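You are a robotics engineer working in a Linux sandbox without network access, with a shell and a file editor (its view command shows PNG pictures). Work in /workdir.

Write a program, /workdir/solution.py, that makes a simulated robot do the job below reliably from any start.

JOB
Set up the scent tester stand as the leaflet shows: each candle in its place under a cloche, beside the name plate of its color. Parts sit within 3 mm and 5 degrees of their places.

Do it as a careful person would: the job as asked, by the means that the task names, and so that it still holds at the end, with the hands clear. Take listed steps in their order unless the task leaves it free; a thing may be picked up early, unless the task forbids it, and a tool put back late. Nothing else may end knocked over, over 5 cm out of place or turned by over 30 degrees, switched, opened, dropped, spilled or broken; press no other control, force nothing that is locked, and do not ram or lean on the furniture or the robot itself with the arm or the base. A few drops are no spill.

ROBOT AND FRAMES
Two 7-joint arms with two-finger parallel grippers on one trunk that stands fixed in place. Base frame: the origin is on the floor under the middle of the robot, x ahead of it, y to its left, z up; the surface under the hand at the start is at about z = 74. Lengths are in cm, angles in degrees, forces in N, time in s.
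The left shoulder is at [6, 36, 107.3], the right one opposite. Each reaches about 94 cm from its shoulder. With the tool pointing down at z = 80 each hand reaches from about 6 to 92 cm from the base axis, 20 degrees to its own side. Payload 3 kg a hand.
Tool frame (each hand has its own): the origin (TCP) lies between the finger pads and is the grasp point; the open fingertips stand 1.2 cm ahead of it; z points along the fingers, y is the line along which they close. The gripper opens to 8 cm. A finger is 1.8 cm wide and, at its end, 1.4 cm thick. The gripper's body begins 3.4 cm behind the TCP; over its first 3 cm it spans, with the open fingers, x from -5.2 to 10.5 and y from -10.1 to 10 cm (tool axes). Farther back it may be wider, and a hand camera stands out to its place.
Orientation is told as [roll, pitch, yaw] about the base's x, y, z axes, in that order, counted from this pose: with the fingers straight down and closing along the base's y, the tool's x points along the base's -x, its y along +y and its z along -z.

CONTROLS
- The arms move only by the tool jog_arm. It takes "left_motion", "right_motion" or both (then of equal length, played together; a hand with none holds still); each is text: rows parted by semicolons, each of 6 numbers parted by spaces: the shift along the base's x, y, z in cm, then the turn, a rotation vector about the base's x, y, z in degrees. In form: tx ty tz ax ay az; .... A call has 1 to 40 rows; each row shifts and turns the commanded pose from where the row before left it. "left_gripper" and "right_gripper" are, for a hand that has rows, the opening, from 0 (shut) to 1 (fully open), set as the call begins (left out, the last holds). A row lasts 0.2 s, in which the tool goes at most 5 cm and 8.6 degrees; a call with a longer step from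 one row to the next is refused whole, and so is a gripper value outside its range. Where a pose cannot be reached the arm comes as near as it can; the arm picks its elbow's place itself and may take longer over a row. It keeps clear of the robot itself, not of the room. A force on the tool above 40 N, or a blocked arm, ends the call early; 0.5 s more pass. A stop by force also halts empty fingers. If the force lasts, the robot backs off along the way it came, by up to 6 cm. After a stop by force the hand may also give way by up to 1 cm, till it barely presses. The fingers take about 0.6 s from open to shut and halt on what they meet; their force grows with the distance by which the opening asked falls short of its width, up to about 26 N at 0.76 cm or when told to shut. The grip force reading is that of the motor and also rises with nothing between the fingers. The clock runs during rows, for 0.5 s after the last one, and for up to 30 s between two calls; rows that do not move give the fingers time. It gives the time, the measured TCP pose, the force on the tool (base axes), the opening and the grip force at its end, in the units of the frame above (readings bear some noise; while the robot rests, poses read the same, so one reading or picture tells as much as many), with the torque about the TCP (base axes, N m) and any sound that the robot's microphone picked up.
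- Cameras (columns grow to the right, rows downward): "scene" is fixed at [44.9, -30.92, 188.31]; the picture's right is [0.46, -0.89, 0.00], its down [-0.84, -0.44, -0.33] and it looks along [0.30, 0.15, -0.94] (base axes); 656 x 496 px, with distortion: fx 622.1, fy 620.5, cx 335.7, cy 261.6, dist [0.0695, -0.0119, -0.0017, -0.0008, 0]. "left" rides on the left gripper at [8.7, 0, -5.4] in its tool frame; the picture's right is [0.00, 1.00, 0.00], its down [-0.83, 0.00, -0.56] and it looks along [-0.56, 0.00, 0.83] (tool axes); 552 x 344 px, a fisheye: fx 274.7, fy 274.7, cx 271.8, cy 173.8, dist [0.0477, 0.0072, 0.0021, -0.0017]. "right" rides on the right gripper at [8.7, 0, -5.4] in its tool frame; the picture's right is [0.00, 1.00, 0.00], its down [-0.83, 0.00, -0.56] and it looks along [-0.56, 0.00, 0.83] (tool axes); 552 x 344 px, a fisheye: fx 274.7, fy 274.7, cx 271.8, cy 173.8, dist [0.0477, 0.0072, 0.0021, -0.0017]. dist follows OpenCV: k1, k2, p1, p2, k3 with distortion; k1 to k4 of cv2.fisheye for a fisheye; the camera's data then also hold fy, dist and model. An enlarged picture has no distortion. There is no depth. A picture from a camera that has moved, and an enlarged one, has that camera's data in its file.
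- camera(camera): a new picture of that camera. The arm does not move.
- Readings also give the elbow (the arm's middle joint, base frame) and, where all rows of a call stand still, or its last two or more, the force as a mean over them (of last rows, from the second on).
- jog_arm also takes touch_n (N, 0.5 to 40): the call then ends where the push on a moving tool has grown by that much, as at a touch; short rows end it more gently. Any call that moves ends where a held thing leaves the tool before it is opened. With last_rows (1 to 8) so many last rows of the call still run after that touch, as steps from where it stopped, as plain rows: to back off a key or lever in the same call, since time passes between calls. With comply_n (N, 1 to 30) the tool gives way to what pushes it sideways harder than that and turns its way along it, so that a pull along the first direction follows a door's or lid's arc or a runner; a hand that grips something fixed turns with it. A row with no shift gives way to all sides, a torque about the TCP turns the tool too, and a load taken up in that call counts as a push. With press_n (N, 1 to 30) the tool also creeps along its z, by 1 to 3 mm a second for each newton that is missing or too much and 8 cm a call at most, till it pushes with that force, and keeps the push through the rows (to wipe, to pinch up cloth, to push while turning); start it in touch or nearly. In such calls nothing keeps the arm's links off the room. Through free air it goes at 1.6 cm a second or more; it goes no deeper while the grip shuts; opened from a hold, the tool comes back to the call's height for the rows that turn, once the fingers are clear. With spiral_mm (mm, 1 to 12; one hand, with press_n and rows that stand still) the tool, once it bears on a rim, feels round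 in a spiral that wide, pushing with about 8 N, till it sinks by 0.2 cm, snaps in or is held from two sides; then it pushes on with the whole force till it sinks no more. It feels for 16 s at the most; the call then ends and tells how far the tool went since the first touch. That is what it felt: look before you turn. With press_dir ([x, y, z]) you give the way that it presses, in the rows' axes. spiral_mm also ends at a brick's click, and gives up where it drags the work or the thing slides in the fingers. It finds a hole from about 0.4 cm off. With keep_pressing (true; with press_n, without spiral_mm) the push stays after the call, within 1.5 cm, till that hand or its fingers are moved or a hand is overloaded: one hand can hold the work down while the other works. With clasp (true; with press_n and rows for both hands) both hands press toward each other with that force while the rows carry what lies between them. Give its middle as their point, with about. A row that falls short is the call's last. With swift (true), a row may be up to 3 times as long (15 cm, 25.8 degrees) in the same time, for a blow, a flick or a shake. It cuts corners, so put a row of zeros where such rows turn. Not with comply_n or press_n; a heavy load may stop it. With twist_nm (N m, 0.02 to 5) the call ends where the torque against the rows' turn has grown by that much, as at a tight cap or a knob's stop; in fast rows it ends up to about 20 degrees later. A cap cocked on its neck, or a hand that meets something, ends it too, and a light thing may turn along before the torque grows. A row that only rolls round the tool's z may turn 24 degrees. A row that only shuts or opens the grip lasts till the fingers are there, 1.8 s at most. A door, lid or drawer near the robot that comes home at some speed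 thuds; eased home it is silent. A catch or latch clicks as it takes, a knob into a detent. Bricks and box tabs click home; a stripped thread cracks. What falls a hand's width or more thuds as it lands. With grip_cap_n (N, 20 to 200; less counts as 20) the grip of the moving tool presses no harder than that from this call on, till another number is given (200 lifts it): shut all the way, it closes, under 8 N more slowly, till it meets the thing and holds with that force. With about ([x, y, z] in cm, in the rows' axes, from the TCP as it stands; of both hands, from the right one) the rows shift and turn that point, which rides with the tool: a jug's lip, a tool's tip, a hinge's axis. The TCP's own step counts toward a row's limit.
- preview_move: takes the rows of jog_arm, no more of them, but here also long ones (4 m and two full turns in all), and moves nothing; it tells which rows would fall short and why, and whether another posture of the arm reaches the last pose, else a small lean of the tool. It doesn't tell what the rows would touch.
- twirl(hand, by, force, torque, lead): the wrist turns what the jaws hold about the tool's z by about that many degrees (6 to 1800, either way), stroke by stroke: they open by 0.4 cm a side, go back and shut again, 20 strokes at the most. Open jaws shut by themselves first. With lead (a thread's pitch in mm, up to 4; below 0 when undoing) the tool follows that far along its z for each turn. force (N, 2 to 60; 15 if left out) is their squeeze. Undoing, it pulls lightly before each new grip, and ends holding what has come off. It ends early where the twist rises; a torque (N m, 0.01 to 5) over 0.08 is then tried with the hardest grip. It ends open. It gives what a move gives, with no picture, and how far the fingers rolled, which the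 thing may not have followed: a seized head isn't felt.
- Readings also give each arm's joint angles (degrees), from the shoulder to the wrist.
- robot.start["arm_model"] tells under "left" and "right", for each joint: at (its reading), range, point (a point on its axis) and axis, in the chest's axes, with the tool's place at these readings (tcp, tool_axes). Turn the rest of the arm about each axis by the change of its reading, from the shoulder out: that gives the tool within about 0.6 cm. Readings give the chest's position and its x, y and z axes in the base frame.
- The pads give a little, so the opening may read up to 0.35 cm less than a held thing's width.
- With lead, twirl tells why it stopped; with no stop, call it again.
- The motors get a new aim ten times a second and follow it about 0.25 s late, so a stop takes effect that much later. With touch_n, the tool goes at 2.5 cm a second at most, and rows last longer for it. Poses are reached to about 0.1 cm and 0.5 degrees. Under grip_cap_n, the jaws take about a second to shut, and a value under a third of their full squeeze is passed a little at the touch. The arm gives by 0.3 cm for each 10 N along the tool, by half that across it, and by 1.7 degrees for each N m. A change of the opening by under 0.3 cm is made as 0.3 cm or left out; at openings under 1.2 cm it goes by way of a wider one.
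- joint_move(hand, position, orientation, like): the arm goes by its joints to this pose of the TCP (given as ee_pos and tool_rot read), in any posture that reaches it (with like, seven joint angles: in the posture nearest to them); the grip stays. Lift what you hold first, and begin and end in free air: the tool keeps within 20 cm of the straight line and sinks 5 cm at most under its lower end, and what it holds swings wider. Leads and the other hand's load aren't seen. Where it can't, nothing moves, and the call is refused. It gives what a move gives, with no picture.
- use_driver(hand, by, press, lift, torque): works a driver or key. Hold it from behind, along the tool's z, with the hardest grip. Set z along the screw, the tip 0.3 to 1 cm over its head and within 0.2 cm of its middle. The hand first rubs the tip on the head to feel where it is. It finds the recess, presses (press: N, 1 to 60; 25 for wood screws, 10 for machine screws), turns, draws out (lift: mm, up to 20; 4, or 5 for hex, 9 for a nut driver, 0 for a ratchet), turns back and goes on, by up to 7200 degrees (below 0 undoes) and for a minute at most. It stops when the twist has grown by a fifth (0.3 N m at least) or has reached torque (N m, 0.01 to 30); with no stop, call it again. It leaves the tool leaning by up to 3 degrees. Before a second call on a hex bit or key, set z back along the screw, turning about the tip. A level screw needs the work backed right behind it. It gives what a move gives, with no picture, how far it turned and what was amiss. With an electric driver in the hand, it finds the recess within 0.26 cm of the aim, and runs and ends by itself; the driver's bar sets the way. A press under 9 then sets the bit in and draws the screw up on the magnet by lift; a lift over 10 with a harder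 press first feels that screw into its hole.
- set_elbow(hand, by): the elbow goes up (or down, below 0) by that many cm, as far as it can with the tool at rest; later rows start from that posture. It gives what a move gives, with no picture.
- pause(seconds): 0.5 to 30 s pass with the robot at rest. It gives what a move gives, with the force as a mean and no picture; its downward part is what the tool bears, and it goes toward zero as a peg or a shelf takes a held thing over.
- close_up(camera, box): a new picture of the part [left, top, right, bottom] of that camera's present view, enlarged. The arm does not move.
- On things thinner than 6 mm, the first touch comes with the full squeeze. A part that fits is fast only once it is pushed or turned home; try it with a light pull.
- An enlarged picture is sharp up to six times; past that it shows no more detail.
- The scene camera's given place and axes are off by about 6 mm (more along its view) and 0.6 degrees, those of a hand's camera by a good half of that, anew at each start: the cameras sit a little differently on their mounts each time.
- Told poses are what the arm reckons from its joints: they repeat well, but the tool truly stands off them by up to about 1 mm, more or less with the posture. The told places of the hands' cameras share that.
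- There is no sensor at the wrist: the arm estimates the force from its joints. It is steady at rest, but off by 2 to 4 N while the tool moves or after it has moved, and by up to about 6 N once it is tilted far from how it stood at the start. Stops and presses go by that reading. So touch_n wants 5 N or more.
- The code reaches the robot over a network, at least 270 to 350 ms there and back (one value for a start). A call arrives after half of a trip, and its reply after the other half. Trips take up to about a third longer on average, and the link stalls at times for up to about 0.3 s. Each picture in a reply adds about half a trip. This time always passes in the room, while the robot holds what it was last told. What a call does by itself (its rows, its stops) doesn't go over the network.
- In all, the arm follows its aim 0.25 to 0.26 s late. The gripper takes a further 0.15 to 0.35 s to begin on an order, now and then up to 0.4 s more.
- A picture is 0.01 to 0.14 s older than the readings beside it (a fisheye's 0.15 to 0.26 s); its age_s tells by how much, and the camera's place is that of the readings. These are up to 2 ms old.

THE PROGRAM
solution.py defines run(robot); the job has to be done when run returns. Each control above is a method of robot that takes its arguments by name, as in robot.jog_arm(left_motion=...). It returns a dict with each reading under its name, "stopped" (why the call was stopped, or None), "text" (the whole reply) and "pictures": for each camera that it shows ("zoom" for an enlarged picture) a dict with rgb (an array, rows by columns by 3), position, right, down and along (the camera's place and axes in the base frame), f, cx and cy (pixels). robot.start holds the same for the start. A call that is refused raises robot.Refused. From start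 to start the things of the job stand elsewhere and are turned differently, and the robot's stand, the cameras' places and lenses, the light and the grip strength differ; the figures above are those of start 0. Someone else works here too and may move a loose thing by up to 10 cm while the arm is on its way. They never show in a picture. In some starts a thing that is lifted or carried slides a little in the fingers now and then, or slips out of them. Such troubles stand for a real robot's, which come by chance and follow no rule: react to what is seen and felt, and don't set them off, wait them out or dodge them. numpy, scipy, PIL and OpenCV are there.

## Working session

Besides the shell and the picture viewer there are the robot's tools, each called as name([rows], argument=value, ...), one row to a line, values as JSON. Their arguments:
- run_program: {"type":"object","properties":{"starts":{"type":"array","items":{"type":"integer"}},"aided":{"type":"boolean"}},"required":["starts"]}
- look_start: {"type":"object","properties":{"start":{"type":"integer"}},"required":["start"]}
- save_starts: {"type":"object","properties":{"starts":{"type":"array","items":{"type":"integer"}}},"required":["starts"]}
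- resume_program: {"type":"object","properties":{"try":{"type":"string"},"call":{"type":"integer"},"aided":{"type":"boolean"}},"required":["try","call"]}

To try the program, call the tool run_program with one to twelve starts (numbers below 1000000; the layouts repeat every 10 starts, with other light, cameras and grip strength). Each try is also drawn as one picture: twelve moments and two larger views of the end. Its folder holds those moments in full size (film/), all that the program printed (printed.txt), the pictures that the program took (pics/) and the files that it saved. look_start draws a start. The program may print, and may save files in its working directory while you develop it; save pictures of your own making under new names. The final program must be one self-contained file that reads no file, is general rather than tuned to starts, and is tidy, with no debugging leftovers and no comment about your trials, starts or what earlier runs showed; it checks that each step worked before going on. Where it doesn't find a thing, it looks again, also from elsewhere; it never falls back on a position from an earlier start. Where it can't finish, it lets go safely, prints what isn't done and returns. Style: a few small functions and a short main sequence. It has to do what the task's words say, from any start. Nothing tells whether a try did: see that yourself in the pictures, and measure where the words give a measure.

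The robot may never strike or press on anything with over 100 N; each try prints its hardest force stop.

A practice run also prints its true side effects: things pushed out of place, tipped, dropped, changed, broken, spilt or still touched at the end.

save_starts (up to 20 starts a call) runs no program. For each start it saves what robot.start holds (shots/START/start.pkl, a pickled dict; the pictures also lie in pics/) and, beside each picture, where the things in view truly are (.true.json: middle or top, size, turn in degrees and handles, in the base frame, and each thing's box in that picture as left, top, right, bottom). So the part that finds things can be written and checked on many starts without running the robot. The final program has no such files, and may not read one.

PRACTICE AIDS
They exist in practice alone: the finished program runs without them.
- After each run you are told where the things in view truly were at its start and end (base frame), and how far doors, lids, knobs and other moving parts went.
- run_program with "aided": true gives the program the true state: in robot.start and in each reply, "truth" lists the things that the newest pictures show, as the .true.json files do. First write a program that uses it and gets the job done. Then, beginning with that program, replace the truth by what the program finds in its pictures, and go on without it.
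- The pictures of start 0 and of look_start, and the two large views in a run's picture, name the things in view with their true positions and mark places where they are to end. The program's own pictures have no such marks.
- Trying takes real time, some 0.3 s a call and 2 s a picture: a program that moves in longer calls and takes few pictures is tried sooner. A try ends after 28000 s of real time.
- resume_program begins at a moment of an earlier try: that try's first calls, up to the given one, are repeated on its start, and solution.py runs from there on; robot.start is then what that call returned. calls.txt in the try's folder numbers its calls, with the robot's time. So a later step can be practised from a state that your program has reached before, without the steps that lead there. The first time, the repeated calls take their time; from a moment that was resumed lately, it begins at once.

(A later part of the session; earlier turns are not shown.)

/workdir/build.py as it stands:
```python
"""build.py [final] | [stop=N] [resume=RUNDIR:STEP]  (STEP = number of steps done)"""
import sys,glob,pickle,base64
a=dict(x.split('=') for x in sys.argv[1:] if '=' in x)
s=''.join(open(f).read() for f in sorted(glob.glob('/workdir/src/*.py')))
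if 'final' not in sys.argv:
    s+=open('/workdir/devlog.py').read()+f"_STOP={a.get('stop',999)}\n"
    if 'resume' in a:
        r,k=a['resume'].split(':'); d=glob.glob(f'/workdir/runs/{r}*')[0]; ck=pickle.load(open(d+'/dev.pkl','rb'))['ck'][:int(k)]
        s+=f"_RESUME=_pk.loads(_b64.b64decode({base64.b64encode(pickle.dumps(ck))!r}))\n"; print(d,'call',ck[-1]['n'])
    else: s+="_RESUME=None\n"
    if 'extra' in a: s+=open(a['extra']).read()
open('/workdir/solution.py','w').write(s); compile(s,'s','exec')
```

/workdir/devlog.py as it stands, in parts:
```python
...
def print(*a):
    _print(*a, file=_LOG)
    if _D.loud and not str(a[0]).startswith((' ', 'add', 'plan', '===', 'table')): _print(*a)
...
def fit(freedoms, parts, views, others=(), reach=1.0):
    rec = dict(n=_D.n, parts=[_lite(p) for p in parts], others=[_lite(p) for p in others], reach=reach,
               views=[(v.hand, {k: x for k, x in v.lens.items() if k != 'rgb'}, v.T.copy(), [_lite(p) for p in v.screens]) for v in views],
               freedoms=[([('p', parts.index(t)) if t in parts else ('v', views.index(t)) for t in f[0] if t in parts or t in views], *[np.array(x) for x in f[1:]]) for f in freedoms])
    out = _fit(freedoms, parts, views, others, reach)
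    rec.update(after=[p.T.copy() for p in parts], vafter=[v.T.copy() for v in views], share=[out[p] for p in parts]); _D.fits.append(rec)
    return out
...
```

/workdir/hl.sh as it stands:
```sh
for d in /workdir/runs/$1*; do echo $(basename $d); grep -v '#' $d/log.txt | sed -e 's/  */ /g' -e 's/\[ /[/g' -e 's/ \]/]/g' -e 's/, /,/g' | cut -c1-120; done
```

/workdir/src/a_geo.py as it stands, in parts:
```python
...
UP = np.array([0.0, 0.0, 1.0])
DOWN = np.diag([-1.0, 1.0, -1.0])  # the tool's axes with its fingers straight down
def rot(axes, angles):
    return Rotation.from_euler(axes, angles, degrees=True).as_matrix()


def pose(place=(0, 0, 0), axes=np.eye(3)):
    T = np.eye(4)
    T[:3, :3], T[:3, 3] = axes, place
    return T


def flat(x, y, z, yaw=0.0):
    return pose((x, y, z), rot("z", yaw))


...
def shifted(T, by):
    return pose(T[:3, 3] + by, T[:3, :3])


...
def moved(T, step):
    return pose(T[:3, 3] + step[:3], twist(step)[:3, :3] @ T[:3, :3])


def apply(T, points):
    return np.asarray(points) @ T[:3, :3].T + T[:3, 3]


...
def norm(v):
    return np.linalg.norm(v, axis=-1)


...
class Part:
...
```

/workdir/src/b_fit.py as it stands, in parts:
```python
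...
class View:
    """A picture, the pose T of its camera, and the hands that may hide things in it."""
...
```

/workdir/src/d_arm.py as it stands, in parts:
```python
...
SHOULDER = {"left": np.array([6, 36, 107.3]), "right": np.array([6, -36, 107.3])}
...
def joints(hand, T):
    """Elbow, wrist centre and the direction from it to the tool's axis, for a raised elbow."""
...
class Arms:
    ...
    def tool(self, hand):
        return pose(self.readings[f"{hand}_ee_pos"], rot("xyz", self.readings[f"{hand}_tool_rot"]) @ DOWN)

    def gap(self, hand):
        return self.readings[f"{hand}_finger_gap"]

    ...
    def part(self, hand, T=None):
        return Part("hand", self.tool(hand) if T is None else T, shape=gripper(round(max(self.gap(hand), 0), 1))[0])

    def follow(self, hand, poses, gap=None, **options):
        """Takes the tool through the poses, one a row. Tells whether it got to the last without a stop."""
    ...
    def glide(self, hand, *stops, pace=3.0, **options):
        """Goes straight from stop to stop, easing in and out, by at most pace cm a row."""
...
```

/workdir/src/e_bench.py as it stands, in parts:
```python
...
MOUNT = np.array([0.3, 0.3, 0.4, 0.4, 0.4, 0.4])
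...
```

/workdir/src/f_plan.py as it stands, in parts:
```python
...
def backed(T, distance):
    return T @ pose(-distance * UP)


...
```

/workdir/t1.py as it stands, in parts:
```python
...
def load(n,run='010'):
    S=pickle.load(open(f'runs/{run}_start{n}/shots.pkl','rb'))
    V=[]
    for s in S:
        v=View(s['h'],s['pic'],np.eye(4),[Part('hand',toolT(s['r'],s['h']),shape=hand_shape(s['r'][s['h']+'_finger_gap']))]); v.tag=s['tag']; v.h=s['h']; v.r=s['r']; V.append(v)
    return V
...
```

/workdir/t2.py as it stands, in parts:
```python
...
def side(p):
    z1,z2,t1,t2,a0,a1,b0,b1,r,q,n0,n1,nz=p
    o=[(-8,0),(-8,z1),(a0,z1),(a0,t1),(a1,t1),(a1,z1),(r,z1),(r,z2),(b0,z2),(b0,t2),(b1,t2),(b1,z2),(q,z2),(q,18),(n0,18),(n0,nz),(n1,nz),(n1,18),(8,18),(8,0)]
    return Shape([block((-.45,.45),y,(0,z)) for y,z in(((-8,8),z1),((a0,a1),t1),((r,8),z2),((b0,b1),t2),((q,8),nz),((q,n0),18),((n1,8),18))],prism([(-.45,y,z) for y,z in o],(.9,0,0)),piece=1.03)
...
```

```bash
cd /workdir; sh hl.sh 023
```

```text
023_start131
 var -9.0 32.5 23 1.9 -0.05 200 1.2 0.3
 shut [-0.19 0.2] [-10.9 3.7] 1.08 39.2 ([90.8,-9.0,76.9],4,[74.6,79.2],1.56) 
 lift [-0.18 0.68] [-11.3 -4.7] 0.96 39.7 ([90.8,-9.0,77.2],3,[74.7,79.7],1.41) 
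 r1 [-0.72 1.54] [9.1 -2.8] 0.72 39.4 ([90.6,-8.9,77.6],7,[74.7,80.5],0.84) 
 r2 [-1.67 1.52] [1.3 -0.5] 0.51 40.2 ([90.5,-9.0,77.9],34,[75.8,80.0],0.65) 
 up [-3.22 4.08] [0.8 -0.9] 0.51 40.7 ([88.9,-9.1,80.5],34,[78.4,82.6],0.71) 
023_start132
 var -9.0 31.5 23 1.9 -0.05 200 1.2 -0.3
 shut [-0.24 0.06] [-6.1 2.1] 1.09 43.2 ([90.7,-9.0,76.9],6,[74.6,79.2],1.71) 
 lift [-0.27 0.17] [-6.1 -14.9] 1.03 43.7 ([90.7,-9.0,76.9],6,[74.6,79.2],1.6) 
 r1 [-0.73 1.65] [2.7 -1.8] 0.63 42.9 ([90.6,-8.9,77.5],8,[74.7,80.2],0.66) 
 r2 [-1.75 1.52] [0.6 1.] 0.0 33.5 ([90.9,-9.0,76.9],0,[74.6,79.2],-0.43) the held thing left the tool;
 up [-3.27 4.15] [0.8 0.1] 0.0 33.8 ([90.9,-9.0,76.9],0,[74.6,79.2],-3.47) 
023_start135
 var -9.0 32.5 23 1.9 -0.05 200 1.2 0.3
 shut [-0.22 0.08] [-13.5 5.1] 1.16 35.2 ([90.7,-9.0,76.9],6,[74.6,79.2],1.69) 
 lift [-0.24 0.11] [-5.2 -11.9] 1.12 34.7 ([90.7,-9.0,76.9],6,[74.6,79.2],1.66) 
 r1 [-0.88 1.34] [-2.7 1.6] 0.0 27.4 ([90.9,-9.0,76.9],0,[74.6,79.2],0.17) the held thing left the tool;
 r2 [-1.69 1.48] [-0.9 1.] 0.0 27.3 ([90.9,-9.0,76.9],0,[74.6,79.2],-0.38) 
 up [-3.21 4.06] [-2.4 0.7] 0.0 27.3 ([90.9,-9.0,76.9],0,[74.6,79.2],-3.38) 
023_start136
 var -9.0 32.5 23 1.9 -0.05 200 1.2 0.3
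 shut [-0.24 0.18] [-12.6 5.4] 1.06 44.3 ([90.7,-9.0,76.9],6,[74.6,79.2],1.6) 
 lift [-0.26 0.2] [-3.2 -10.6] 1.03 43.6 ([90.7,-9.0,76.9],6,[74.6,79.2],1.57) 
 r1 [-0.71 1.35] [9.9 -4.3] 0.49 43.7 ([90.9,-9.0,76.9],0,[74.6,79.2],0.25) 
 r2 [-1.03 1.39] [1.8 -1.1] 0.0 34.0 ([90.9,-9.0,76.9],0,[74.6,79.2],0.05) the held thing left the tool;
 up [-2.62 3.99] [1.9 -0.4] 0.0 33.6 ([90.9,-9.0,76.9],0,[74.6,79.2],-3.0) 
023_start141
 var -9.0 31.5 23 1.9 -0.05 200 1.2 -0.3
 shut [-0.29 0.21] [-12. 4.8] 1.03 37.8 ([90.7,-9.0,76.9],6,[74.6,79.2],1.55) 
 lift [-0.33 0.26] [-7.7 -9.1] 0.97 38.0 ([90.7,-9.0,76.9],6,[74.6,79.2],1.49) 
 r1 [-0.91 1.4] [-0.1 0.4] 0.0 30.1 ([90.8,-9.0,76.9],0,[74.6,79.2],0.16) the held thing left the tool;
 r2 [-1.73 1.6] [0.2 -0.1] 0.0 30.2 ([90.9,-9.0,76.9],0,[74.6,79.2],-0.49) 
 up [-3.18 4.14] [1.2 -0.2] 0.0 29.6 ([90.9,-9.0,76.9],0,[74.6,79.2],-3.41) 
023_start142
 var -9.0 32.5 23 1.9 -0.05 200 1.2 0.3
 shut [-0.19 0.09] [-8.2 1.9] 1.19 23.0 ([90.8,-9.0,76.9],5,[74.6,79.2],1.65) 
 lift [-0.08 0.88] [-6.6 -5.2] 1.16 22.6 ([90.8,-8.9,77.5],3,[75.2,79.8],1.55) 
 r1 [-1.01 1.17] [0.4 -2.4] 0.78 23.3 ([90.4,-8.9,77.6],15,[75.2,80.0],1.1) 
 r2 [-1.34 1.68] [1.7 -1.1] 1.48 0.1 ([90.9,-9.0,76.9],0,[74.6,79.2],-0.36) the force on the tool passed 
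 up [-2.96 4.08] [1.5 -0.8] 1.24 0.0 ([90.9,-9.0,76.9],0,[74.6,79.2],-3.26) 
```

```bash
cd /workdir
cat > exph.py <<'EOF'

def run(robot):
    A=Arms(robot); h='right'; tr=robot.start['truth']; tr=tr['things'] if isinstance(tr,dict) else tr
    y0=[t for t in tr if 'header' in t['name']][0]['centre'][1]
    rng=np.random.default_rng(int(robot.start['pictures']['scene']['rgb'].sum()))
    roll,dz,push,cap,lift,oy=18,1.8,0.07,20,1.0,0
    for t in np.arange(15,45,.5):
        R=rot('y',-t)@rot('x',roll)@rot('z',-90)@DOWN; g=.6*np.cos(np.radians(t))+dz*np.sin(np.radians(t)); Y=rot('y',-t)
        corner=min([1.2*R[:,2]+s*.9*R[:,0] for s in(-1,1)],key=lambda c:c[2])
        T=pose(np.array([90.6+push,y0+oy,79.2-dz])-corner+g/2*Y[:,0],R)
        if norm(joints(h,T)[1]-SHOULDER[h])<71.6: break
    print(' var',y0,t,roll,dz,push,cap,lift,oy)
    def show(tag):
        r=robot.camera(camera=h); q=r['truth']; q=q['things'] if isinstance(q,dict) else q; q=[x for x in q if 'header' in x['name']]
        P=A.tool(h); up=P[:3,:3]@R.T@Y[:,2]
        print(' ',tag,(P[:3,3]-T[:3,3]).round(2)[[0,2]],np.array(A.readings[h+'_contact_force'])[[0,2]],A.gap(h),A.readings[h+'_gripper_force'],q and (q[0]['centre'],q[0]['tilt'],q[0]['foot_top_z'],round(float(2.3-((P[:3,3]+P[:3,:3]@R.T@corner)-q[0]['centre'])@up),2)),(A.readings['stopped'] or '')[30:60])
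    def path(rows,tag):
        P=[A.tool(h)]
        for dx,dzz,dp in rows: P.append(moved(P[-1],np.array([dx,0,dzz,0,dp,0])))
        A.follow(h,P[1:]); show(tag)
    A.glide(h,shifted(backed(T,12),12*UP),backed(T,4),gap=g+.9,grip_cap_n=int(cap)); A.glide(h,T,pace=.5); A.follow(h,[A.tool(h)],0); show('shut')
    path([(.05,lift/2,0)]*2+[(-.4,.28,1.5)]*4+[(-.5,.8,1.5)]*2,'out')
EOF
python build.py extra=exph.py
```

```text
(no output)
```

run_program(starts=[131,132,135,136,141,142], aided=true)

```text
start 131: the program ran to its end; ended at 16 s after 6 calls; force stops 1, the hardest at 40 N; side effects: bar header is still touched; picture: runs/024_start131/film.png
truly, at the start (base frame, cm): walnut stand base middle [75.7, -10.0, 74.8], turned -89.0 degrees; stepped side middle [75.4, -44.3, 83.5], turned -90.0 degrees; stepped side middle [75.4, -50.7, 83.5], turned -90.0 degrees; tester tier middle [72.4, 25.2, 74.6], turned 2.0 degrees; tester tier middle [81.9, 43.3, 74.6], turned 32.0 degrees; header board middle [90.9, -9.0, 76.9], turned -90.0 degrees; purple tester candle middle [74.9, 17.1, 75.2], turned -79.0 degrees; glass cloche middle [59.2, -27.6, 77.2], turned 176.0 degrees; purple name plate middle [79.3, 10.5, 76.6], turned -90.0 degrees; green tester candle middle [69.0, 17.4, 75.2], turned -178.0 degrees; glass cloche middle [62.8, -35.5, 77.2], turned -49.0 degrees; green name plate middle [84.5, 10.5, 76.6], turned -90.0 degrees; yellow tester candle middle [71.1, 8.6, 75.2], turned -44.0 degrees; glass cloche middle [85.9, -30.6, 77.2], turned -108.0 degrees; yellow name plate middle [79.3, 17.1, 76.6], turned -90.0 degrees; pink tester candle middle [60.1, 7.6, 75.2], turned 98.0 degrees
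truly, at the end (base frame, cm): walnut stand base middle [75.7, -10.0, 74.8], turned -89.0 degrees; stepped side middle [75.4, -44.3, 83.5], turned -90.0 degrees; stepped side middle [75.4, -50.7, 83.5], turned -90.0 degrees; tester tier middle [72.4, 25.2, 74.6], turned 2.0 degrees; tester tier middle [81.9, 43.3, 74.6], turned 32.0 degrees; header board middle [90.6, -9.0, 77.9], turned -90.0 degrees; purple tester candle middle [74.9, 17.1, 75.2], turned -79.0 degrees; glass cloche middle [59.2, -27.6, 77.2], turned 176.0 degrees; purple name plate middle [79.3, 10.5, 76.6], turned -90.0 degrees; green tester candle middle [69.0, 17.4, 75.2], turned -178.0 degrees; glass cloche middle [62.8, -35.5, 77.2], turned -49.0 degrees; green name plate middle [84.5, 10.5, 76.6], turned -90.0 degrees; yellow tester candle middle [71.1, 8.6, 75.2], turned -44.0 degrees; glass cloche middle [85.9, -30.6, 77.2], turned -108.0 degrees; yellow name plate middle [79.3, 17.1, 76.6], turned -90.0 degrees; pink tester candle middle [60.1, 7.6, 75.2], turned 98.0 degrees

start 132: the program ran to its end; ended at 18 s after 6 calls; force stops 0; side effects: bar header is still touched; picture: runs/024_start132/film.png
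truly, at the start (base frame, cm): walnut stand base middle [75.5, -9.4, 74.8], turned -85.0 degrees; stepped side middle [75.4, -44.3, 83.5], turned -90.0 degrees; stepped side middle [75.4, -50.7, 83.5], turned -90.0 degrees; tester tier middle [76.5, 25.4, 74.6], turned 3.0 degrees; tester tier middle [75.3, 40.9, 74.6], turned 29.0 degrees; header board middle [90.9, -9.0, 76.9], turned -90.0 degrees; purple tester candle middle [73.4, 15.4, 75.2], turned -103.0 degrees; glass cloche middle [59.0, -25.2, 77.2], turned 2.0 degrees; purple name plate middle [79.3, 10.5, 76.6], turned -90.0 degrees; green tester candle middle [62.7, 14.9, 75.2], turned -103.0 degrees; glass cloche middle [61.7, -37.4, 77.2], turned 156.0 degrees; green name plate middle [84.5, 10.5, 76.6], turned -90.0 degrees; yellow tester candle middle [72.1, 9.4, 75.2], turned 7.0 degrees; glass cloche middle [86.5, -28.9, 77.2], turned -87.0 degrees; yellow name plate middle [79.3, 17.1, 76.6], turned -90.0 degrees; pink tester candle middle [56.5, 7.8, 75.2], turned 91.0 degrees
truly, at the end (base frame, cm): walnut stand base middle [75.5, -9.4, 74.8], turned -85.0 degrees; stepped side middle [75.4, -44.3, 83.5], turned -90.0 degrees; stepped side middle [75.4, -50.7, 83.5], turned -90.0 degrees; tester tier middle [76.5, 25.4, 74.6], turned 3.0 degrees; tester tier middle [75.3, 40.9, 74.6], turned 29.0 degrees; header board middle [89.3, -9.0, 80.0], turned -89.0 degrees; purple tester candle middle [73.4, 15.4, 75.2], turned -103.0 degrees; glass cloche middle [59.0, -25.2, 77.2], turned 2.0 degrees; purple name plate middle [79.3, 10.5, 76.6], turned -90.0 degrees; green tester candle middle [62.7, 14.9, 75.2], turned -103.0 degrees; glass cloche middle [61.7, -37.4, 77.2], turned 156.0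 degrees; green name plate middle [84.5, 10.5, 76.6], turned -90.0 degrees; yellow tester candle middle [72.1, 9.4, 75.2], turned 7.0 degrees; glass cloche middle [86.5, -28.9, 77.2], turned -87.0 degrees; yellow name plate middle [79.3, 17.1, 76.6], turned -90.0 degrees; pink tester candle middle [56.5, 7.8, 75.2], turned 91.0 degrees

start 135: the program ran to its end; ended at 21 s after 7 calls; force stops 0; side effects: bar header is still touched; picture: runs/024_start135/film.png
truly, at the start (base frame, cm): walnut stand base middle [74.7, -9.0, 74.8], turned -90.0 degrees; stepped side middle [75.4, -44.3, 83.5], turned -90.0 degrees; stepped side middle [75.4, -50.7, 83.5], turned -90.0 degrees; tester tier middle [76.9, 25.6, 74.6], turned 4.0 degrees; tester tier middle [73.1, 40.1, 74.6], turned -171.0 degrees; header board middle [90.9, -9.0, 76.9], turned -90.0 degrees; purple tester candle middle [72.3, 16.6, 75.2], turned -81.0 degrees; glass cloche middle [64.0, -28.8, 77.2], turned -178.0 degrees; purple name plate middle [79.3, 10.5, 76.6], turned -90.0 degrees; green tester candle middle [61.5, 17.3, 75.2], turned -78.0 degrees; glass cloche middle [61.0, -41.0, 77.2], turned 119.0 degrees; green name plate middle [84.5, 10.5, 76.6], turned -90.0 degrees; yellow tester candle middle [70.9, 8.6, 75.2], turned -88.0 degrees; glass cloche middle [73.1, -28.0, 77.2], turned 40.0 degrees; yellow name plate middle [79.3, 17.1, 76.6], turned -90.0 degrees; pink tester candle middle [62.9, 10.2, 75.2], turned -36.0 degrees
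truly, at the end (base frame, cm): walnut stand base middle [74.7, -9.0, 74.8], turned -90.0 degrees; stepped side middle [75.4, -44.3, 83.5], turned -90.0 degrees; stepped side middle [75.4, -50.7, 83.5], turned -90.0 degrees; tester tier middle [76.9, 25.6, 74.6], turned 4.0 degrees; tester tier middle [73.1, 40.1, 74.6], turned -171.0 degrees; header board middle [89.2, -8.9, 80.1], turned -89.0 degrees; purple tester candle middle [72.3, 16.6, 75.2], turned -81.0 degrees; glass cloche middle [64.0, -28.8, 77.2], turned -178.0 degrees; purple name plate middle [79.3, 10.5, 76.6], turned -90.0 degrees; green tester candle middle [61.5, 17.3, 75.2], turned -78.0 degrees; glass cloche middle [61.0, -41.0, 77.2], turned 119.0 degrees; green name plate middle [84.5, 10.5, 76.6], turned -90.0 degrees; yellow tester candle middle [70.9, 8.6, 75.2], turned -88.0 degrees; glass cloche middle [73.1, -28.0, 77.2], turned 40.0 degrees; yellow name plate middle [79.3, 17.1, 76.6], turned -90.0 degrees; pink tester candle middle [62.9, 10.2, 75.2], turned -36.0 degrees

start 136: the program ran to its end; ended at 20 s after 7 calls; force stops 0; side effects: bar header is still touched; picture: runs/024_start136/film.png
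truly, at the start (base frame, cm): walnut stand base middle [74.7, -9.0, 74.8], turned -90.0 degrees; stepped side middle [75.4, -44.3, 83.5], turned -90.0 degrees; stepped side middle [75.4, -50.7, 83.5], turned -90.0 degrees; tester tier middle [81.1, 28.5, 74.6], turned -2.0 degrees; tester tier middle [82.2, 44.5, 74.6], turned 153.0 degrees; header board middle [90.9, -9.0, 76.9], turned -90.0 degrees; purple tester candle middle [70.7, 17.4, 75.2], turned 72.0 degrees; glass cloche middle [59.1, -23.8, 77.2], turned -102.0 degrees; purple name plate middle [79.3, 10.5, 76.6], turned -90.0 degrees; green tester candle middle [61.3, 19.2, 75.2], turned -44.0 degrees; glass cloche middle [66.9, -35.4, 77.2], turned -83.0 degrees; green name plate middle [84.5, 10.5, 76.6], turned -90.0 degrees; yellow tester candle middle [65.4, 8.9, 75.2], turned 177.0 degrees; glass cloche middle [78.2, -27.5, 77.2], turned 176.0 degrees; yellow name plate middle [79.3, 17.1, 76.6], turned -90.0 degrees; pink tester candle middle [59.4, 1.1, 75.2], turned 32.0 degrees
truly, at the end (base frame, cm): walnut stand base middle [74.7, -9.0, 74.8], turned -90.0 degrees; stepped side middle [75.4, -44.3, 83.5], turned -90.0 degrees; stepped side middle [75.4, -50.7, 83.5], turned -90.0 degrees; tester tier middle [81.1, 28.5, 74.6], turned -2.0 degrees; tester tier middle [82.2, 44.5, 74.6], turned 153.0 degrees; header board middle [89.2, -9.1, 80.1], turned -90.0 degrees; purple tester candle middle [70.7, 17.4, 75.2], turned 72.0 degrees; glass cloche middle [59.1, -23.8, 77.2], turned -102.0 degrees; purple name plate middle [79.3, 10.5, 76.6], turned -90.0 degrees; green tester candle middle [61.3, 19.2, 75.2], turned -44.0 degrees; glass cloche middle [66.9, -35.4, 77.2], turned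 -83.0 degrees; green name plate middle [84.5, 10.5, 76.6], turned -90.0 degrees; yellow tester candle middle [65.4, 8.9, 75.2], turned 177.0 degrees; glass cloche middle [78.2, -27.5, 77.2], turned 176.0 degrees; yellow name plate middle [79.3, 17.1, 76.6], turned -90.0 degrees; pink tester candle middle [59.4, 1.1, 75.2], turned 32.0 degrees

start 141: the program ran to its end; ended at 16 s after 6 calls; force stops 0; side effects: none; picture: runs/024_start141/film.png
truly, at the start (base frame, cm): walnut stand base middle [75.7, -10.0, 74.8], turned -89.0 degrees; stepped side middle [75.4, -44.3, 83.5], turned -90.0 degrees; stepped side middle [75.4, -50.7, 83.5], turned -90.0 degrees; tester tier middle [72.4, 25.2, 74.6], turned 2.0 degrees; tester tier middle [81.9, 43.3, 74.6], turned 32.0 degrees; header board middle [90.9, -9.0, 76.9], turned -90.0 degrees; purple tester candle middle [74.9, 17.1, 75.2], turned -79.0 degrees; glass cloche middle [59.2, -27.6, 77.2], turned 176.0 degrees; purple name plate middle [79.3, 10.5, 76.6], turned -90.0 degrees; green tester candle middle [69.0, 17.4, 75.2], turned -178.0 degrees; glass cloche middle [62.8, -35.5, 77.2], turned -49.0 degrees; green name plate middle [84.5, 10.5, 76.6], turned -90.0 degrees; yellow tester candle middle [71.1, 8.6, 75.2], turned -44.0 degrees; glass cloche middle [85.9, -30.6, 77.2], turned -108.0 degrees; yellow name plate middle [79.3, 17.1, 76.6], turned -90.0 degrees; pink tester candle middle [60.1, 7.6, 75.2], turned 98.0 degrees
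truly, at the end (base frame, cm): walnut stand base middle [75.7, -10.0, 74.8], turned -89.0 degrees; stepped side middle [75.4, -44.3, 83.5], turned -90.0 degrees; stepped side middle [75.4, -50.7, 83.5], turned -90.0 degrees; tester tier middle [72.4, 25.2, 74.6], turned 2.0 degrees; tester tier middle [81.9, 43.3, 74.6], turned 32.0 degrees; header board middle [90.8, -9.0, 76.9], turned -90.0 degrees; purple tester candle middle [74.9, 17.1, 75.2], turned -79.0 degrees; glass cloche middle [59.2, -27.6, 77.2], turned 176.0 degrees; purple name plate middle [79.3, 10.5, 76.6], turned -90.0 degrees; green tester candle middle [69.0, 17.4, 75.2], turned -178.0 degrees; glass cloche middle [62.8, -35.5, 77.2], turned -49.0 degrees; green name plate middle [84.5, 10.5, 76.6], turned -90.0 degrees; yellow tester candle middle [71.1, 8.6, 75.2], turned -44.0 degrees; glass cloche middle [85.9, -30.6, 77.2], turned -108.0 degrees; yellow name plate middle [79.3, 17.1, 76.6], turned -90.0 degrees; pink tester candle middle [60.1, 7.6, 75.2], turned 98.0 degrees

start 142: the program ran to its end; ended at 16 s after 6 calls; force stops 0; side effects: none; picture: runs/024_start142/film.png
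truly, at the start (base frame, cm): walnut stand base middle [75.5, -9.4, 74.8], turned -85.0 degrees; stepped side middle [75.4, -44.3, 83.5], turned -90.0 degrees; stepped side middle [75.4, -50.7, 83.5], turned -90.0 degrees; tester tier middle [76.5, 25.4, 74.6], turned 3.0 degrees; tester tier middle [75.3, 40.9, 74.6], turned 29.0 degrees; header board middle [90.9, -9.0, 76.9], turned -90.0 degrees; purple tester candle middle [73.4, 15.4, 75.2], turned -103.0 degrees; glass cloche middle [59.0, -25.2, 77.2], turned 2.0 degrees; purple name plate middle [79.3, 10.5, 76.6], turned -90.0 degrees; green tester candle middle [62.7, 14.9, 75.2], turned -103.0 degrees; glass cloche middle [61.7, -37.4, 77.2], turned 156.0 degrees; green name plate middle [84.5, 10.5, 76.6], turned -90.0 degrees; yellow tester candle middle [72.1, 9.4, 75.2], turned 7.0 degrees; glass cloche middle [86.5, -28.9, 77.2], turned -87.0 degrees; yellow name plate middle [79.3, 17.1, 76.6], turned -90.0 degrees; pink tester candle middle [56.5, 7.8, 75.2], turned 91.0 degrees
truly, at the end (base frame, cm): walnut stand base middle [75.5, -9.4, 74.8], turned -85.0 degrees; stepped side middle [75.4, -44.3, 83.5], turned -90.0 degrees; stepped side middle [75.4, -50.7, 83.5], turned -90.0 degrees; tester tier middle [76.5, 25.4, 74.6], turned 3.0 degrees; tester tier middle [75.3, 40.9, 74.6], turned 29.0 degrees; header board middle [90.9, -9.1, 76.9], turned -90.0 degrees; purple tester candle middle [73.4, 15.4, 75.2], turned -103.0 degrees; glass cloche middle [59.0, -25.2, 77.2], turned 2.0 degrees; purple name plate middle [79.3, 10.5, 76.6], turned -90.0 degrees; green tester candle middle [62.7, 14.9, 75.2], turned -103.0 degrees; glass cloche middle [61.7, -37.4, 77.2], turned 156.0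 degrees; green name plate middle [84.5, 10.5, 76.6], turned -90.0 degrees; yellow tester candle middle [72.1, 9.4, 75.2], turned 7.0 degrees; glass cloche middle [86.5, -28.9, 77.2], turned -87.0 degrees; yellow name plate middle [79.3, 17.1, 76.6], turned -90.0 degrees; pink tester candle middle [56.5, 7.8, 75.2], turned 91.0 degrees
```

```bash
cd /workdir; sh hl.sh 024
```

```text
024_start131
 var -9.0 33.5 18 1.8 0.07 20 1.0 0
 shut [-0.18 0.05] [-6. 2.7] 1.26 17.4 ([90.9,-9.0,76.9],2,[74.6,79.2],1.6) 
 out [-0.59 1.26] [0.2 -0.8] 0.96 18.0 ([90.6,-9.0,77.8],8,[74.7,81.0],1.26) the force on the tool passed 
024_start132
 var -9.0 33.5 18 1.8 0.07 20 1.0 0
 shut [-0.04 0.1] [-7.6 4.1] 1.3 18.6 ([90.9,-9.0,76.9],0,[74.6,79.2],1.64) 
 out [-2.46 3.67] [1. -1.7] 0.54 20.2 ([89.3,-9.0,80.0],25,[77.5,82.6],0.77) 
024_start135
 var -9.0 33.5 18 1.8 0.07 20 1.0 0
 shut [-0.11 0.06] [-9.4 3.5] 1.29 19.2 ([90.9,-9.0,76.9],2,[74.6,79.2],1.63) 
 out [-2.48 3.68] [-2.3 -0.6] 0.54 18.9 ([89.2,-8.9,80.1],25,[77.5,82.6],0.89) 
024_start136
 var -9.0 33.5 18 1.8 0.07 20 1.0 0
 shut [-0.12 -0.01] [-5. 2.1] 1.33 18.0 ([90.8,-9.0,76.9],3,[74.6,79.2],1.75) 
 out [-2.56 3.7] [0.4 -1.1] 0.53 20.0 ([89.2,-9.1,80.1],26,[77.9,82.4],0.83) 
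024_start141
 var -9.0 33.5 18 1.8 0.07 20 1.0 0
 shut [-0.1 0.08] [-4.9 4.3] 1.27 18.0 ([90.9,-9.0,76.9],1,[74.6,79.2],1.62) 
 out [-0.64 1.48] [0.2 0.3] 0.0 29.8 ([90.8,-9.0,76.9],0,[74.6,79.2],0.17) the held thing left the tool;
024_start142
 var -9.0 33.5 18 1.8 0.07 20 1.0 0
 shut [-0.19 -0.01] [-5.5 2.2] 1.27 17.8 ([90.8,-9.0,76.9],3,[74.6,79.2],1.7) 
 out [-0.93 1.67] [0.8 -0.7] 0.0 9.7 ([90.9,-9.1,76.9],0,[74.6,79.2],-0.21) the held thing left the tool;
```

```bash
cd /workdir; python - <<'EOF'
import cv2,glob,numpy as np,json
ims=[]
for r,idx in (('024_start131',(-2,-1)),('022_start122',(-6,-2)),('023_start131',(-5,-3))):
    f=sorted(glob.glob(f'/workdir/runs/{r}/pics/*right.png')); print([x[-13:-10] for x in f])
    row=[]
    for i in idx:
        j=json.load(open(f[i][:-3]+'json')); print(r,i,np.round(j['position'],2),np.round(j['right'],3))
        row.append(cv2.resize(np.clip(cv2.imread(f[i])[0:200,200:340]*1.8,0,255).astype(np.uint8),None,fx=1.4,fy=2,interpolation=cv2.INTER_CUBIC))
    ims+=row
cv2.imwrite('/workdir/tmp/a.png',np.hstack(ims))
EOF
```

```text
['000', '006', '008']
024_start131 -2 [86.1  -1.88 85.46] [ 0.843 -0.004  0.538]
024_start131 -1 [85.82 -1.9  86.79] [0.859 0.004 0.511]
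['000', '006', '008', '010', '013', '015', '017']
022_start122 -6 [86.66 -1.21 84.35] [0.837 0.001 0.547]
022_start122 -2 [85.84 -1.44 86.06] [ 0.828 -0.011  0.561]
['000', '005', '008', '010', '012', '015']
023_start131 -5 [85.89 -2.47 86.16] [ 0.858 -0.007  0.514]
023_start131 -3 [85.2  -2.34 87.42] [ 0.848 -0.006  0.531]
```

View /workdir/tmp/a.png

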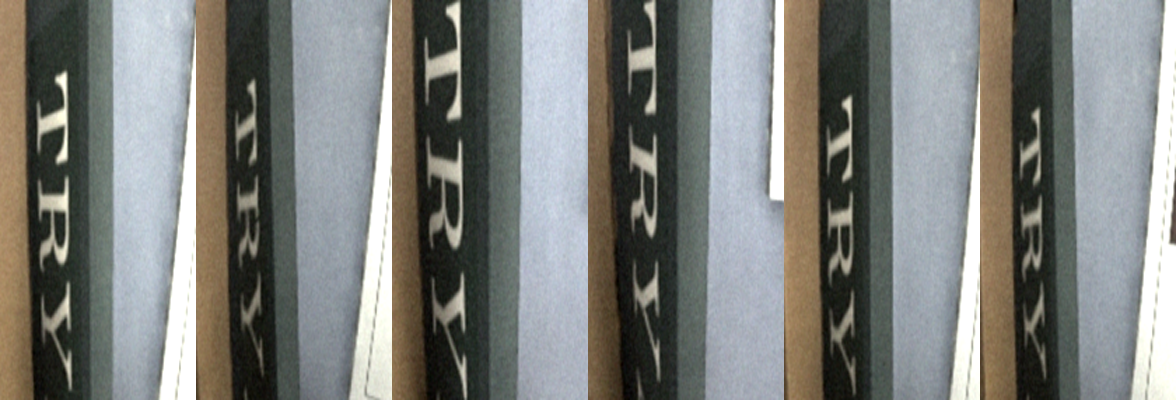

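```bash
cd /workdir
python - <<'EOF'
s=open('/workdir/exph.py').read()
s=s.replace("roll,dz,push,cap,lift,oy=18,1.8,0.07,20,1.0,0","roll,dz,push,cap,lift,oy,by=18,1.8,0.07,20,1.0,0.3,rng.choice([-.1,-.25])")
s=s.replace("cap,lift,oy)\n","cap,lift,oy,by)\n").replace(".round(2)[[0,2]],np.array(A.readings[h+'_contact_force'])[[0,2]]",".round(2),np.array(A.readings[h+'_contact_force'])")
s=s.replace("for dx,dzz,dp in rows: P.append(moved(P[-1],np.array([dx,0,dzz,0,dp,0])))","for dx,dy,dzz,dp in rows: P.append(moved(P[-1],np.array([dx,dy,dzz,0,dp,0])))")
s=s.replace("A.glide(h,T,pace=.5); A.follow","A.glide(h,T,pace=.5); show('at'); A.follow")
s=s.replace("path([(.05,lift/2,0)]*2+[(-.4,.28,1.5)]*4+[(-.5,.8,1.5)]*2,'out')","path([(.05,by,lift/2,0),(.05,0,lift/2,0)],'lift'); path([(-.4,0,.28,1.5)]*4+[(-.5,0,.8,1.5)]*2,'out')")
s=s.replace("round(float(2.3-","side(r,q[0]),round(float(2.3-")
s=s.replace("    def show(tag):","""    def side(r,q):
        v=View(h,r['pictures'][h],screens=[A.part(h)]); p=Part('header',pose(q['centre'],rot('y',-q['tilt'])@rot('z',-90))@pose(-2.3*UP)); rk=Part('header rack',flat(90.9,y0,74.2,-90))
        fit([([p],np.array([.1,.1,.2,1,2,.3]),p.T@pose(3*UP)),([v],MOUNT/2)],[p,rk],[v],reach=.8); return 'LR',apply(p.T,[[-13.5,0,0],[13.5,0,0]])[:,2].round(1).tolist()
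    def show(tag):""")
open('/workdir/exph.py','w').write(s)
EOF
python build.py extra=exph.py; sed -i 's/cut -c1-120/cut -c1-150/' hl.sh
```

```text
(no output)
```

run_program(starts=[131,132,135,136,141,142], aided=true)

```text
start 131: the program ran to its end; ended at 18 s after 9 calls; force stops 0; side effects: none; picture: runs/025_start131/film.png
truly, at the start (base frame, cm): walnut stand base middle [75.7, -10.0, 74.8], turned -89.0 degrees; stepped side middle [75.4, -44.3, 83.5], turned -90.0 degrees; stepped side middle [75.4, -50.7, 83.5], turned -90.0 degrees; tester tier middle [72.4, 25.2, 74.6], turned 2.0 degrees; tester tier middle [81.9, 43.3, 74.6], turned 32.0 degrees; header board middle [90.9, -9.0, 76.9], turned -90.0 degrees; purple tester candle middle [74.9, 17.1, 75.2], turned -79.0 degrees; glass cloche middle [59.2, -27.6, 77.2], turned 176.0 degrees; purple name plate middle [79.3, 10.5, 76.6], turned -90.0 degrees; green tester candle middle [69.0, 17.4, 75.2], turned -178.0 degrees; glass cloche middle [62.8, -35.5, 77.2], turned -49.0 degrees; green name plate middle [84.5, 10.5, 76.6], turned -90.0 degrees; yellow tester candle middle [71.1, 8.6, 75.2], turned -44.0 degrees; glass cloche middle [85.9, -30.6, 77.2], turned -108.0 degrees; yellow name plate middle [79.3, 17.1, 76.6], turned -90.0 degrees; pink tester candle middle [60.1, 7.6, 75.2], turned 98.0 degrees
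truly, at the end (base frame, cm): walnut stand base middle [75.7, -10.0, 74.8], turned -89.0 degrees; stepped side middle [75.4, -44.3, 83.5], turned -90.0 degrees; stepped side middle [75.4, -50.7, 83.5], turned -90.0 degrees; tester tier middle [72.4, 25.2, 74.6], turned 2.0 degrees; tester tier middle [81.9, 43.3, 74.6], turned 32.0 degrees; header board middle [90.9, -9.0, 76.9], turned -90.0 degrees; purple tester candle middle [74.9, 17.1, 75.2], turned -79.0 degrees; glass cloche middle [59.2, -27.6, 77.2], turned 176.0 degrees; purple name plate middle [79.3, 10.5, 76.6], turned -90.0 degrees; green tester candle middle [69.0, 17.4, 75.2], turned -178.0 degrees; glass cloche middle [62.8, -35.5, 77.2], turned -49.0 degrees; green name plate middle [84.5, 10.5, 76.6], turned -90.0 degrees; yellow tester candle middle [71.1, 8.6, 75.2], turned -44.0 degrees; glass cloche middle [85.9, -30.6, 77.2], turned -108.0 degrees; yellow name plate middle [79.3, 17.1, 76.6], turned -90.0 degrees; pink tester candle middle [60.1, 7.6, 75.2], turned 98.0 degrees

start 132: the program ran to its end; ended at 21 s after 9 calls; force stops 0; side effects: none; picture: runs/025_start132/film.png
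truly, at the start (base frame, cm): walnut stand base middle [75.5, -9.4, 74.8], turned -85.0 degrees; stepped side middle [75.4, -44.3, 83.5], turned -90.0 degrees; stepped side middle [75.4, -50.7, 83.5], turned -90.0 degrees; tester tier middle [76.5, 25.4, 74.6], turned 3.0 degrees; tester tier middle [75.3, 40.9, 74.6], turned 29.0 degrees; header board middle [90.9, -9.0, 76.9], turned -90.0 degrees; purple tester candle middle [73.4, 15.4, 75.2], turned -103.0 degrees; glass cloche middle [59.0, -25.2, 77.2], turned 2.0 degrees; purple name plate middle [79.3, 10.5, 76.6], turned -90.0 degrees; green tester candle middle [62.7, 14.9, 75.2], turned -103.0 degrees; glass cloche middle [61.7, -37.4, 77.2], turned 156.0 degrees; green name plate middle [84.5, 10.5, 76.6], turned -90.0 degrees; yellow tester candle middle [72.1, 9.4, 75.2], turned 7.0 degrees; glass cloche middle [86.5, -28.9, 77.2], turned -87.0 degrees; yellow name plate middle [79.3, 17.1, 76.6], turned -90.0 degrees; pink tester candle middle [56.5, 7.8, 75.2], turned 91.0 degrees
truly, at the end (base frame, cm): walnut stand base middle [75.5, -9.4, 74.8], turned -85.0 degrees; stepped side middle [75.4, -44.3, 83.5], turned -90.0 degrees; stepped side middle [75.4, -50.7, 83.5], turned -90.0 degrees; tester tier middle [76.5, 25.4, 74.6], turned 3.0 degrees; tester tier middle [75.3, 40.9, 74.6], turned 29.0 degrees; header board middle [90.9, -9.0, 76.9], turned -90.0 degrees; purple tester candle middle [73.4, 15.4, 75.2], turned -103.0 degrees; glass cloche middle [59.0, -25.2, 77.2], turned 2.0 degrees; purple name plate middle [79.3, 10.5, 76.6], turned -90.0 degrees; green tester candle middle [62.7, 14.9, 75.2], turned -103.0 degrees; glass cloche middle [61.7, -37.4, 77.2], turned 156.0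 degrees; green name plate middle [84.5, 10.5, 76.6], turned -90.0 degrees; yellow tester candle middle [72.1, 9.4, 75.2], turned 7.0 degrees; glass cloche middle [86.5, -28.9, 77.2], turned -87.0 degrees; yellow name plate middle [79.3, 17.1, 76.6], turned -90.0 degrees; pink tester candle middle [56.5, 7.8, 75.2], turned 91.0 degrees

start 135: the program ran to its end; ended at 23 s after 10 calls; force stops 0; side effects: none; picture: runs/025_start135/film.png
truly, at the start (base frame, cm): walnut stand base middle [74.7, -9.0, 74.8], turned -90.0 degrees; stepped side middle [75.4, -44.3, 83.5], turned -90.0 degrees; stepped side middle [75.4, -50.7, 83.5], turned -90.0 degrees; tester tier middle [76.9, 25.6, 74.6], turned 4.0 degrees; tester tier middle [73.1, 40.1, 74.6], turned -171.0 degrees; header board middle [90.9, -9.0, 76.9], turned -90.0 degrees; purple tester candle middle [72.3, 16.6, 75.2], turned -81.0 degrees; glass cloche middle [64.0, -28.8, 77.2], turned -178.0 degrees; purple name plate middle [79.3, 10.5, 76.6], turned -90.0 degrees; green tester candle middle [61.5, 17.3, 75.2], turned -78.0 degrees; glass cloche middle [61.0, -41.0, 77.2], turned 119.0 degrees; green name plate middle [84.5, 10.5, 76.6], turned -90.0 degrees; yellow tester candle middle [70.9, 8.6, 75.2], turned -88.0 degrees; glass cloche middle [73.1, -28.0, 77.2], turned 40.0 degrees; yellow name plate middle [79.3, 17.1, 76.6], turned -90.0 degrees; pink tester candle middle [62.9, 10.2, 75.2], turned -36.0 degrees
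truly, at the end (base frame, cm): walnut stand base middle [74.7, -9.0, 74.8], turned -90.0 degrees; stepped side middle [75.4, -44.3, 83.5], turned -90.0 degrees; stepped side middle [75.4, -50.7, 83.5], turned -90.0 degrees; tester tier middle [76.9, 25.6, 74.6], turned 4.0 degrees; tester tier middle [73.1, 40.1, 74.6], turned -171.0 degrees; header board middle [87.5, -9.0, 76.0], turned -90.0 degrees; purple tester candle middle [72.3, 16.6, 75.2], turned -81.0 degrees; glass cloche middle [64.0, -28.8, 77.2], turned -178.0 degrees; purple name plate middle [79.3, 10.5, 76.6], turned -90.0 degrees; green tester candle middle [61.5, 17.3, 75.2], turned -78.0 degrees; glass cloche middle [61.0, -41.0, 77.2], turned 119.0 degrees; green name plate middle [84.5, 10.5, 76.6], turned -90.0 degrees; yellow tester candle middle [70.9, 8.6, 75.2], turned -88.0 degrees; glass cloche middle [73.1, -28.0, 77.2], turned 40.0 degrees; yellow name plate middle [79.3, 17.1, 76.6], turned -90.0 degrees; pink tester candle middle [62.9, 10.2, 75.2], turned -36.0 degrees

start 136: the program ran to its end; ended at 22 s after 10 calls; force stops 0; side effects: none; picture: runs/025_start136/film.png
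truly, at the start (base frame, cm): walnut stand base middle [74.7, -9.0, 74.8], turned -90.0 degrees; stepped side middle [75.4, -44.3, 83.5], turned -90.0 degrees; stepped side middle [75.4, -50.7, 83.5], turned -90.0 degrees; tester tier middle [81.1, 28.5, 74.6], turned -2.0 degrees; tester tier middle [82.2, 44.5, 74.6], turned 153.0 degrees; header board middle [90.9, -9.0, 76.9], turned -90.0 degrees; purple tester candle middle [70.7, 17.4, 75.2], turned 72.0 degrees; glass cloche middle [59.1, -23.8, 77.2], turned -102.0 degrees; purple name plate middle [79.3, 10.5, 76.6], turned -90.0 degrees; green tester candle middle [61.3, 19.2, 75.2], turned -44.0 degrees; glass cloche middle [66.9, -35.4, 77.2], turned -83.0 degrees; green name plate middle [84.5, 10.5, 76.6], turned -90.0 degrees; yellow tester candle middle [65.4, 8.9, 75.2], turned 177.0 degrees; glass cloche middle [78.2, -27.5, 77.2], turned 176.0 degrees; yellow name plate middle [79.3, 17.1, 76.6], turned -90.0 degrees; pink tester candle middle [59.4, 1.1, 75.2], turned 32.0 degrees
truly, at the end (base frame, cm): walnut stand base middle [74.7, -9.0, 74.8], turned -90.0 degrees; stepped side middle [75.4, -44.3, 83.5], turned -90.0 degrees; stepped side middle [75.4, -50.7, 83.5], turned -90.0 degrees; tester tier middle [81.1, 28.5, 74.6], turned -2.0 degrees; tester tier middle [82.2, 44.5, 74.6], turned 153.0 degrees; header board middle [88.1, -9.1, 75.4], turned -90.0 degrees; purple tester candle middle [70.7, 17.4, 75.2], turned 72.0 degrees; glass cloche middle [59.1, -23.8, 77.2], turned -102.0 degrees; purple name plate middle [79.3, 10.5, 76.6], turned -90.0 degrees; green tester candle middle [61.3, 19.2, 75.2], turned -44.0 degrees; glass cloche middle [66.9, -35.4, 77.2], turned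 -83.0 degrees; green name plate middle [84.5, 10.5, 76.6], turned -90.0 degrees; yellow tester candle middle [65.4, 8.9, 75.2], turned 177.0 degrees; glass cloche middle [78.2, -27.5, 77.2], turned 176.0 degrees; yellow name plate middle [79.3, 17.1, 76.6], turned -90.0 degrees; pink tester candle middle [59.4, 1.1, 75.2], turned 32.0 degrees

start 141: the program ran to its end; ended at 18 s after 9 calls; force stops 0; side effects: bar header is still touched; picture: runs/025_start141/film.png
truly, at the start (base frame, cm): walnut stand base middle [75.7, -10.0, 74.8], turned -89.0 degrees; stepped side middle [75.4, -44.3, 83.5], turned -90.0 degrees; stepped side middle [75.4, -50.7, 83.5], turned -90.0 degrees; tester tier middle [72.4, 25.2, 74.6], turned 2.0 degrees; tester tier middle [81.9, 43.3, 74.6], turned 32.0 degrees; header board middle [90.9, -9.0, 76.9], turned -90.0 degrees; purple tester candle middle [74.9, 17.1, 75.2], turned -79.0 degrees; glass cloche middle [59.2, -27.6, 77.2], turned 176.0 degrees; purple name plate middle [79.3, 10.5, 76.6], turned -90.0 degrees; green tester candle middle [69.0, 17.4, 75.2], turned -178.0 degrees; glass cloche middle [62.8, -35.5, 77.2], turned -49.0 degrees; green name plate middle [84.5, 10.5, 76.6], turned -90.0 degrees; yellow tester candle middle [71.1, 8.6, 75.2], turned -44.0 degrees; glass cloche middle [85.9, -30.6, 77.2], turned -108.0 degrees; yellow name plate middle [79.3, 17.1, 76.6], turned -90.0 degrees; pink tester candle middle [60.1, 7.6, 75.2], turned 98.0 degrees
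truly, at the end (base frame, cm): walnut stand base middle [75.7, -10.0, 74.8], turned -89.0 degrees; stepped side middle [75.4, -44.3, 83.5], turned -90.0 degrees; stepped side middle [75.4, -50.7, 83.5], turned -90.0 degrees; tester tier middle [72.4, 25.2, 74.6], turned 2.0 degrees; tester tier middle [81.9, 43.3, 74.6], turned 32.0 degrees; header board middle [91.1, -9.0, 76.9], turned -90.0 degrees; purple tester candle middle [74.9, 17.1, 75.2], turned -79.0 degrees; glass cloche middle [59.2, -27.6, 77.2], turned 176.0 degrees; purple name plate middle [79.3, 10.5, 76.6], turned -90.0 degrees; green tester candle middle [69.0, 17.4, 75.2], turned -178.0 degrees; glass cloche middle [62.8, -35.5, 77.2], turned -49.0 degrees; green name plate middle [84.5, 10.5, 76.6], turned -90.0 degrees; yellow tester candle middle [71.1, 8.6, 75.2], turned -44.0 degrees; glass cloche middle [85.9, -30.6, 77.2], turned -108.0 degrees; yellow name plate middle [79.3, 17.1, 76.6], turned -90.0 degrees; pink tester candle middle [60.1, 7.6, 75.2], turned 98.0 degrees

start 142: the program ran to its end; ended at 20 s after 9 calls; force stops 0; side effects: none; picture: runs/025_start142/film.png
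truly, at the start (base frame, cm): walnut stand base middle [75.5, -9.4, 74.8], turned -85.0 degrees; stepped side middle [75.4, -44.3, 83.5], turned -90.0 degrees; stepped side middle [75.4, -50.7, 83.5], turned -90.0 degrees; tester tier middle [76.5, 25.4, 74.6], turned 3.0 degrees; tester tier middle [75.3, 40.9, 74.6], turned 29.0 degrees; header board middle [90.9, -9.0, 76.9], turned -90.0 degrees; purple tester candle middle [73.4, 15.4, 75.2], turned -103.0 degrees; glass cloche middle [59.0, -25.2, 77.2], turned 2.0 degrees; purple name plate middle [79.3, 10.5, 76.6], turned -90.0 degrees; green tester candle middle [62.7, 14.9, 75.2], turned -103.0 degrees; glass cloche middle [61.7, -37.4, 77.2], turned 156.0 degrees; green name plate middle [84.5, 10.5, 76.6], turned -90.0 degrees; yellow tester candle middle [72.1, 9.4, 75.2], turned 7.0 degrees; glass cloche middle [86.5, -28.9, 77.2], turned -87.0 degrees; yellow name plate middle [79.3, 17.1, 76.6], turned -90.0 degrees; pink tester candle middle [56.5, 7.8, 75.2], turned 91.0 degrees
truly, at the end (base frame, cm): walnut stand base middle [75.5, -9.4, 74.8], turned -85.0 degrees; stepped side middle [75.4, -44.3, 83.5], turned -90.0 degrees; stepped side middle [75.4, -50.7, 83.5], turned -90.0 degrees; tester tier middle [76.5, 25.4, 74.6], turned 3.0 degrees; tester tier middle [75.3, 40.9, 74.6], turned 29.0 degrees; header board middle [90.9, -9.1, 76.9], turned -90.0 degrees; purple tester candle middle [73.4, 15.4, 75.2], turned -103.0 degrees; glass cloche middle [59.0, -25.2, 77.2], turned 2.0 degrees; purple name plate middle [79.3, 10.5, 76.6], turned -90.0 degrees; green tester candle middle [62.7, 14.9, 75.2], turned -103.0 degrees; glass cloche middle [61.7, -37.4, 77.2], turned 156.0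 degrees; green name plate middle [84.5, 10.5, 76.6], turned -90.0 degrees; yellow tester candle middle [72.1, 9.4, 75.2], turned 7.0 degrees; glass cloche middle [86.5, -28.9, 77.2], turned -87.0 degrees; yellow name plate middle [79.3, 17.1, 76.6], turned -90.0 degrees; pink tester candle middle [56.5, 7.8, 75.2], turned 91.0 degrees
```

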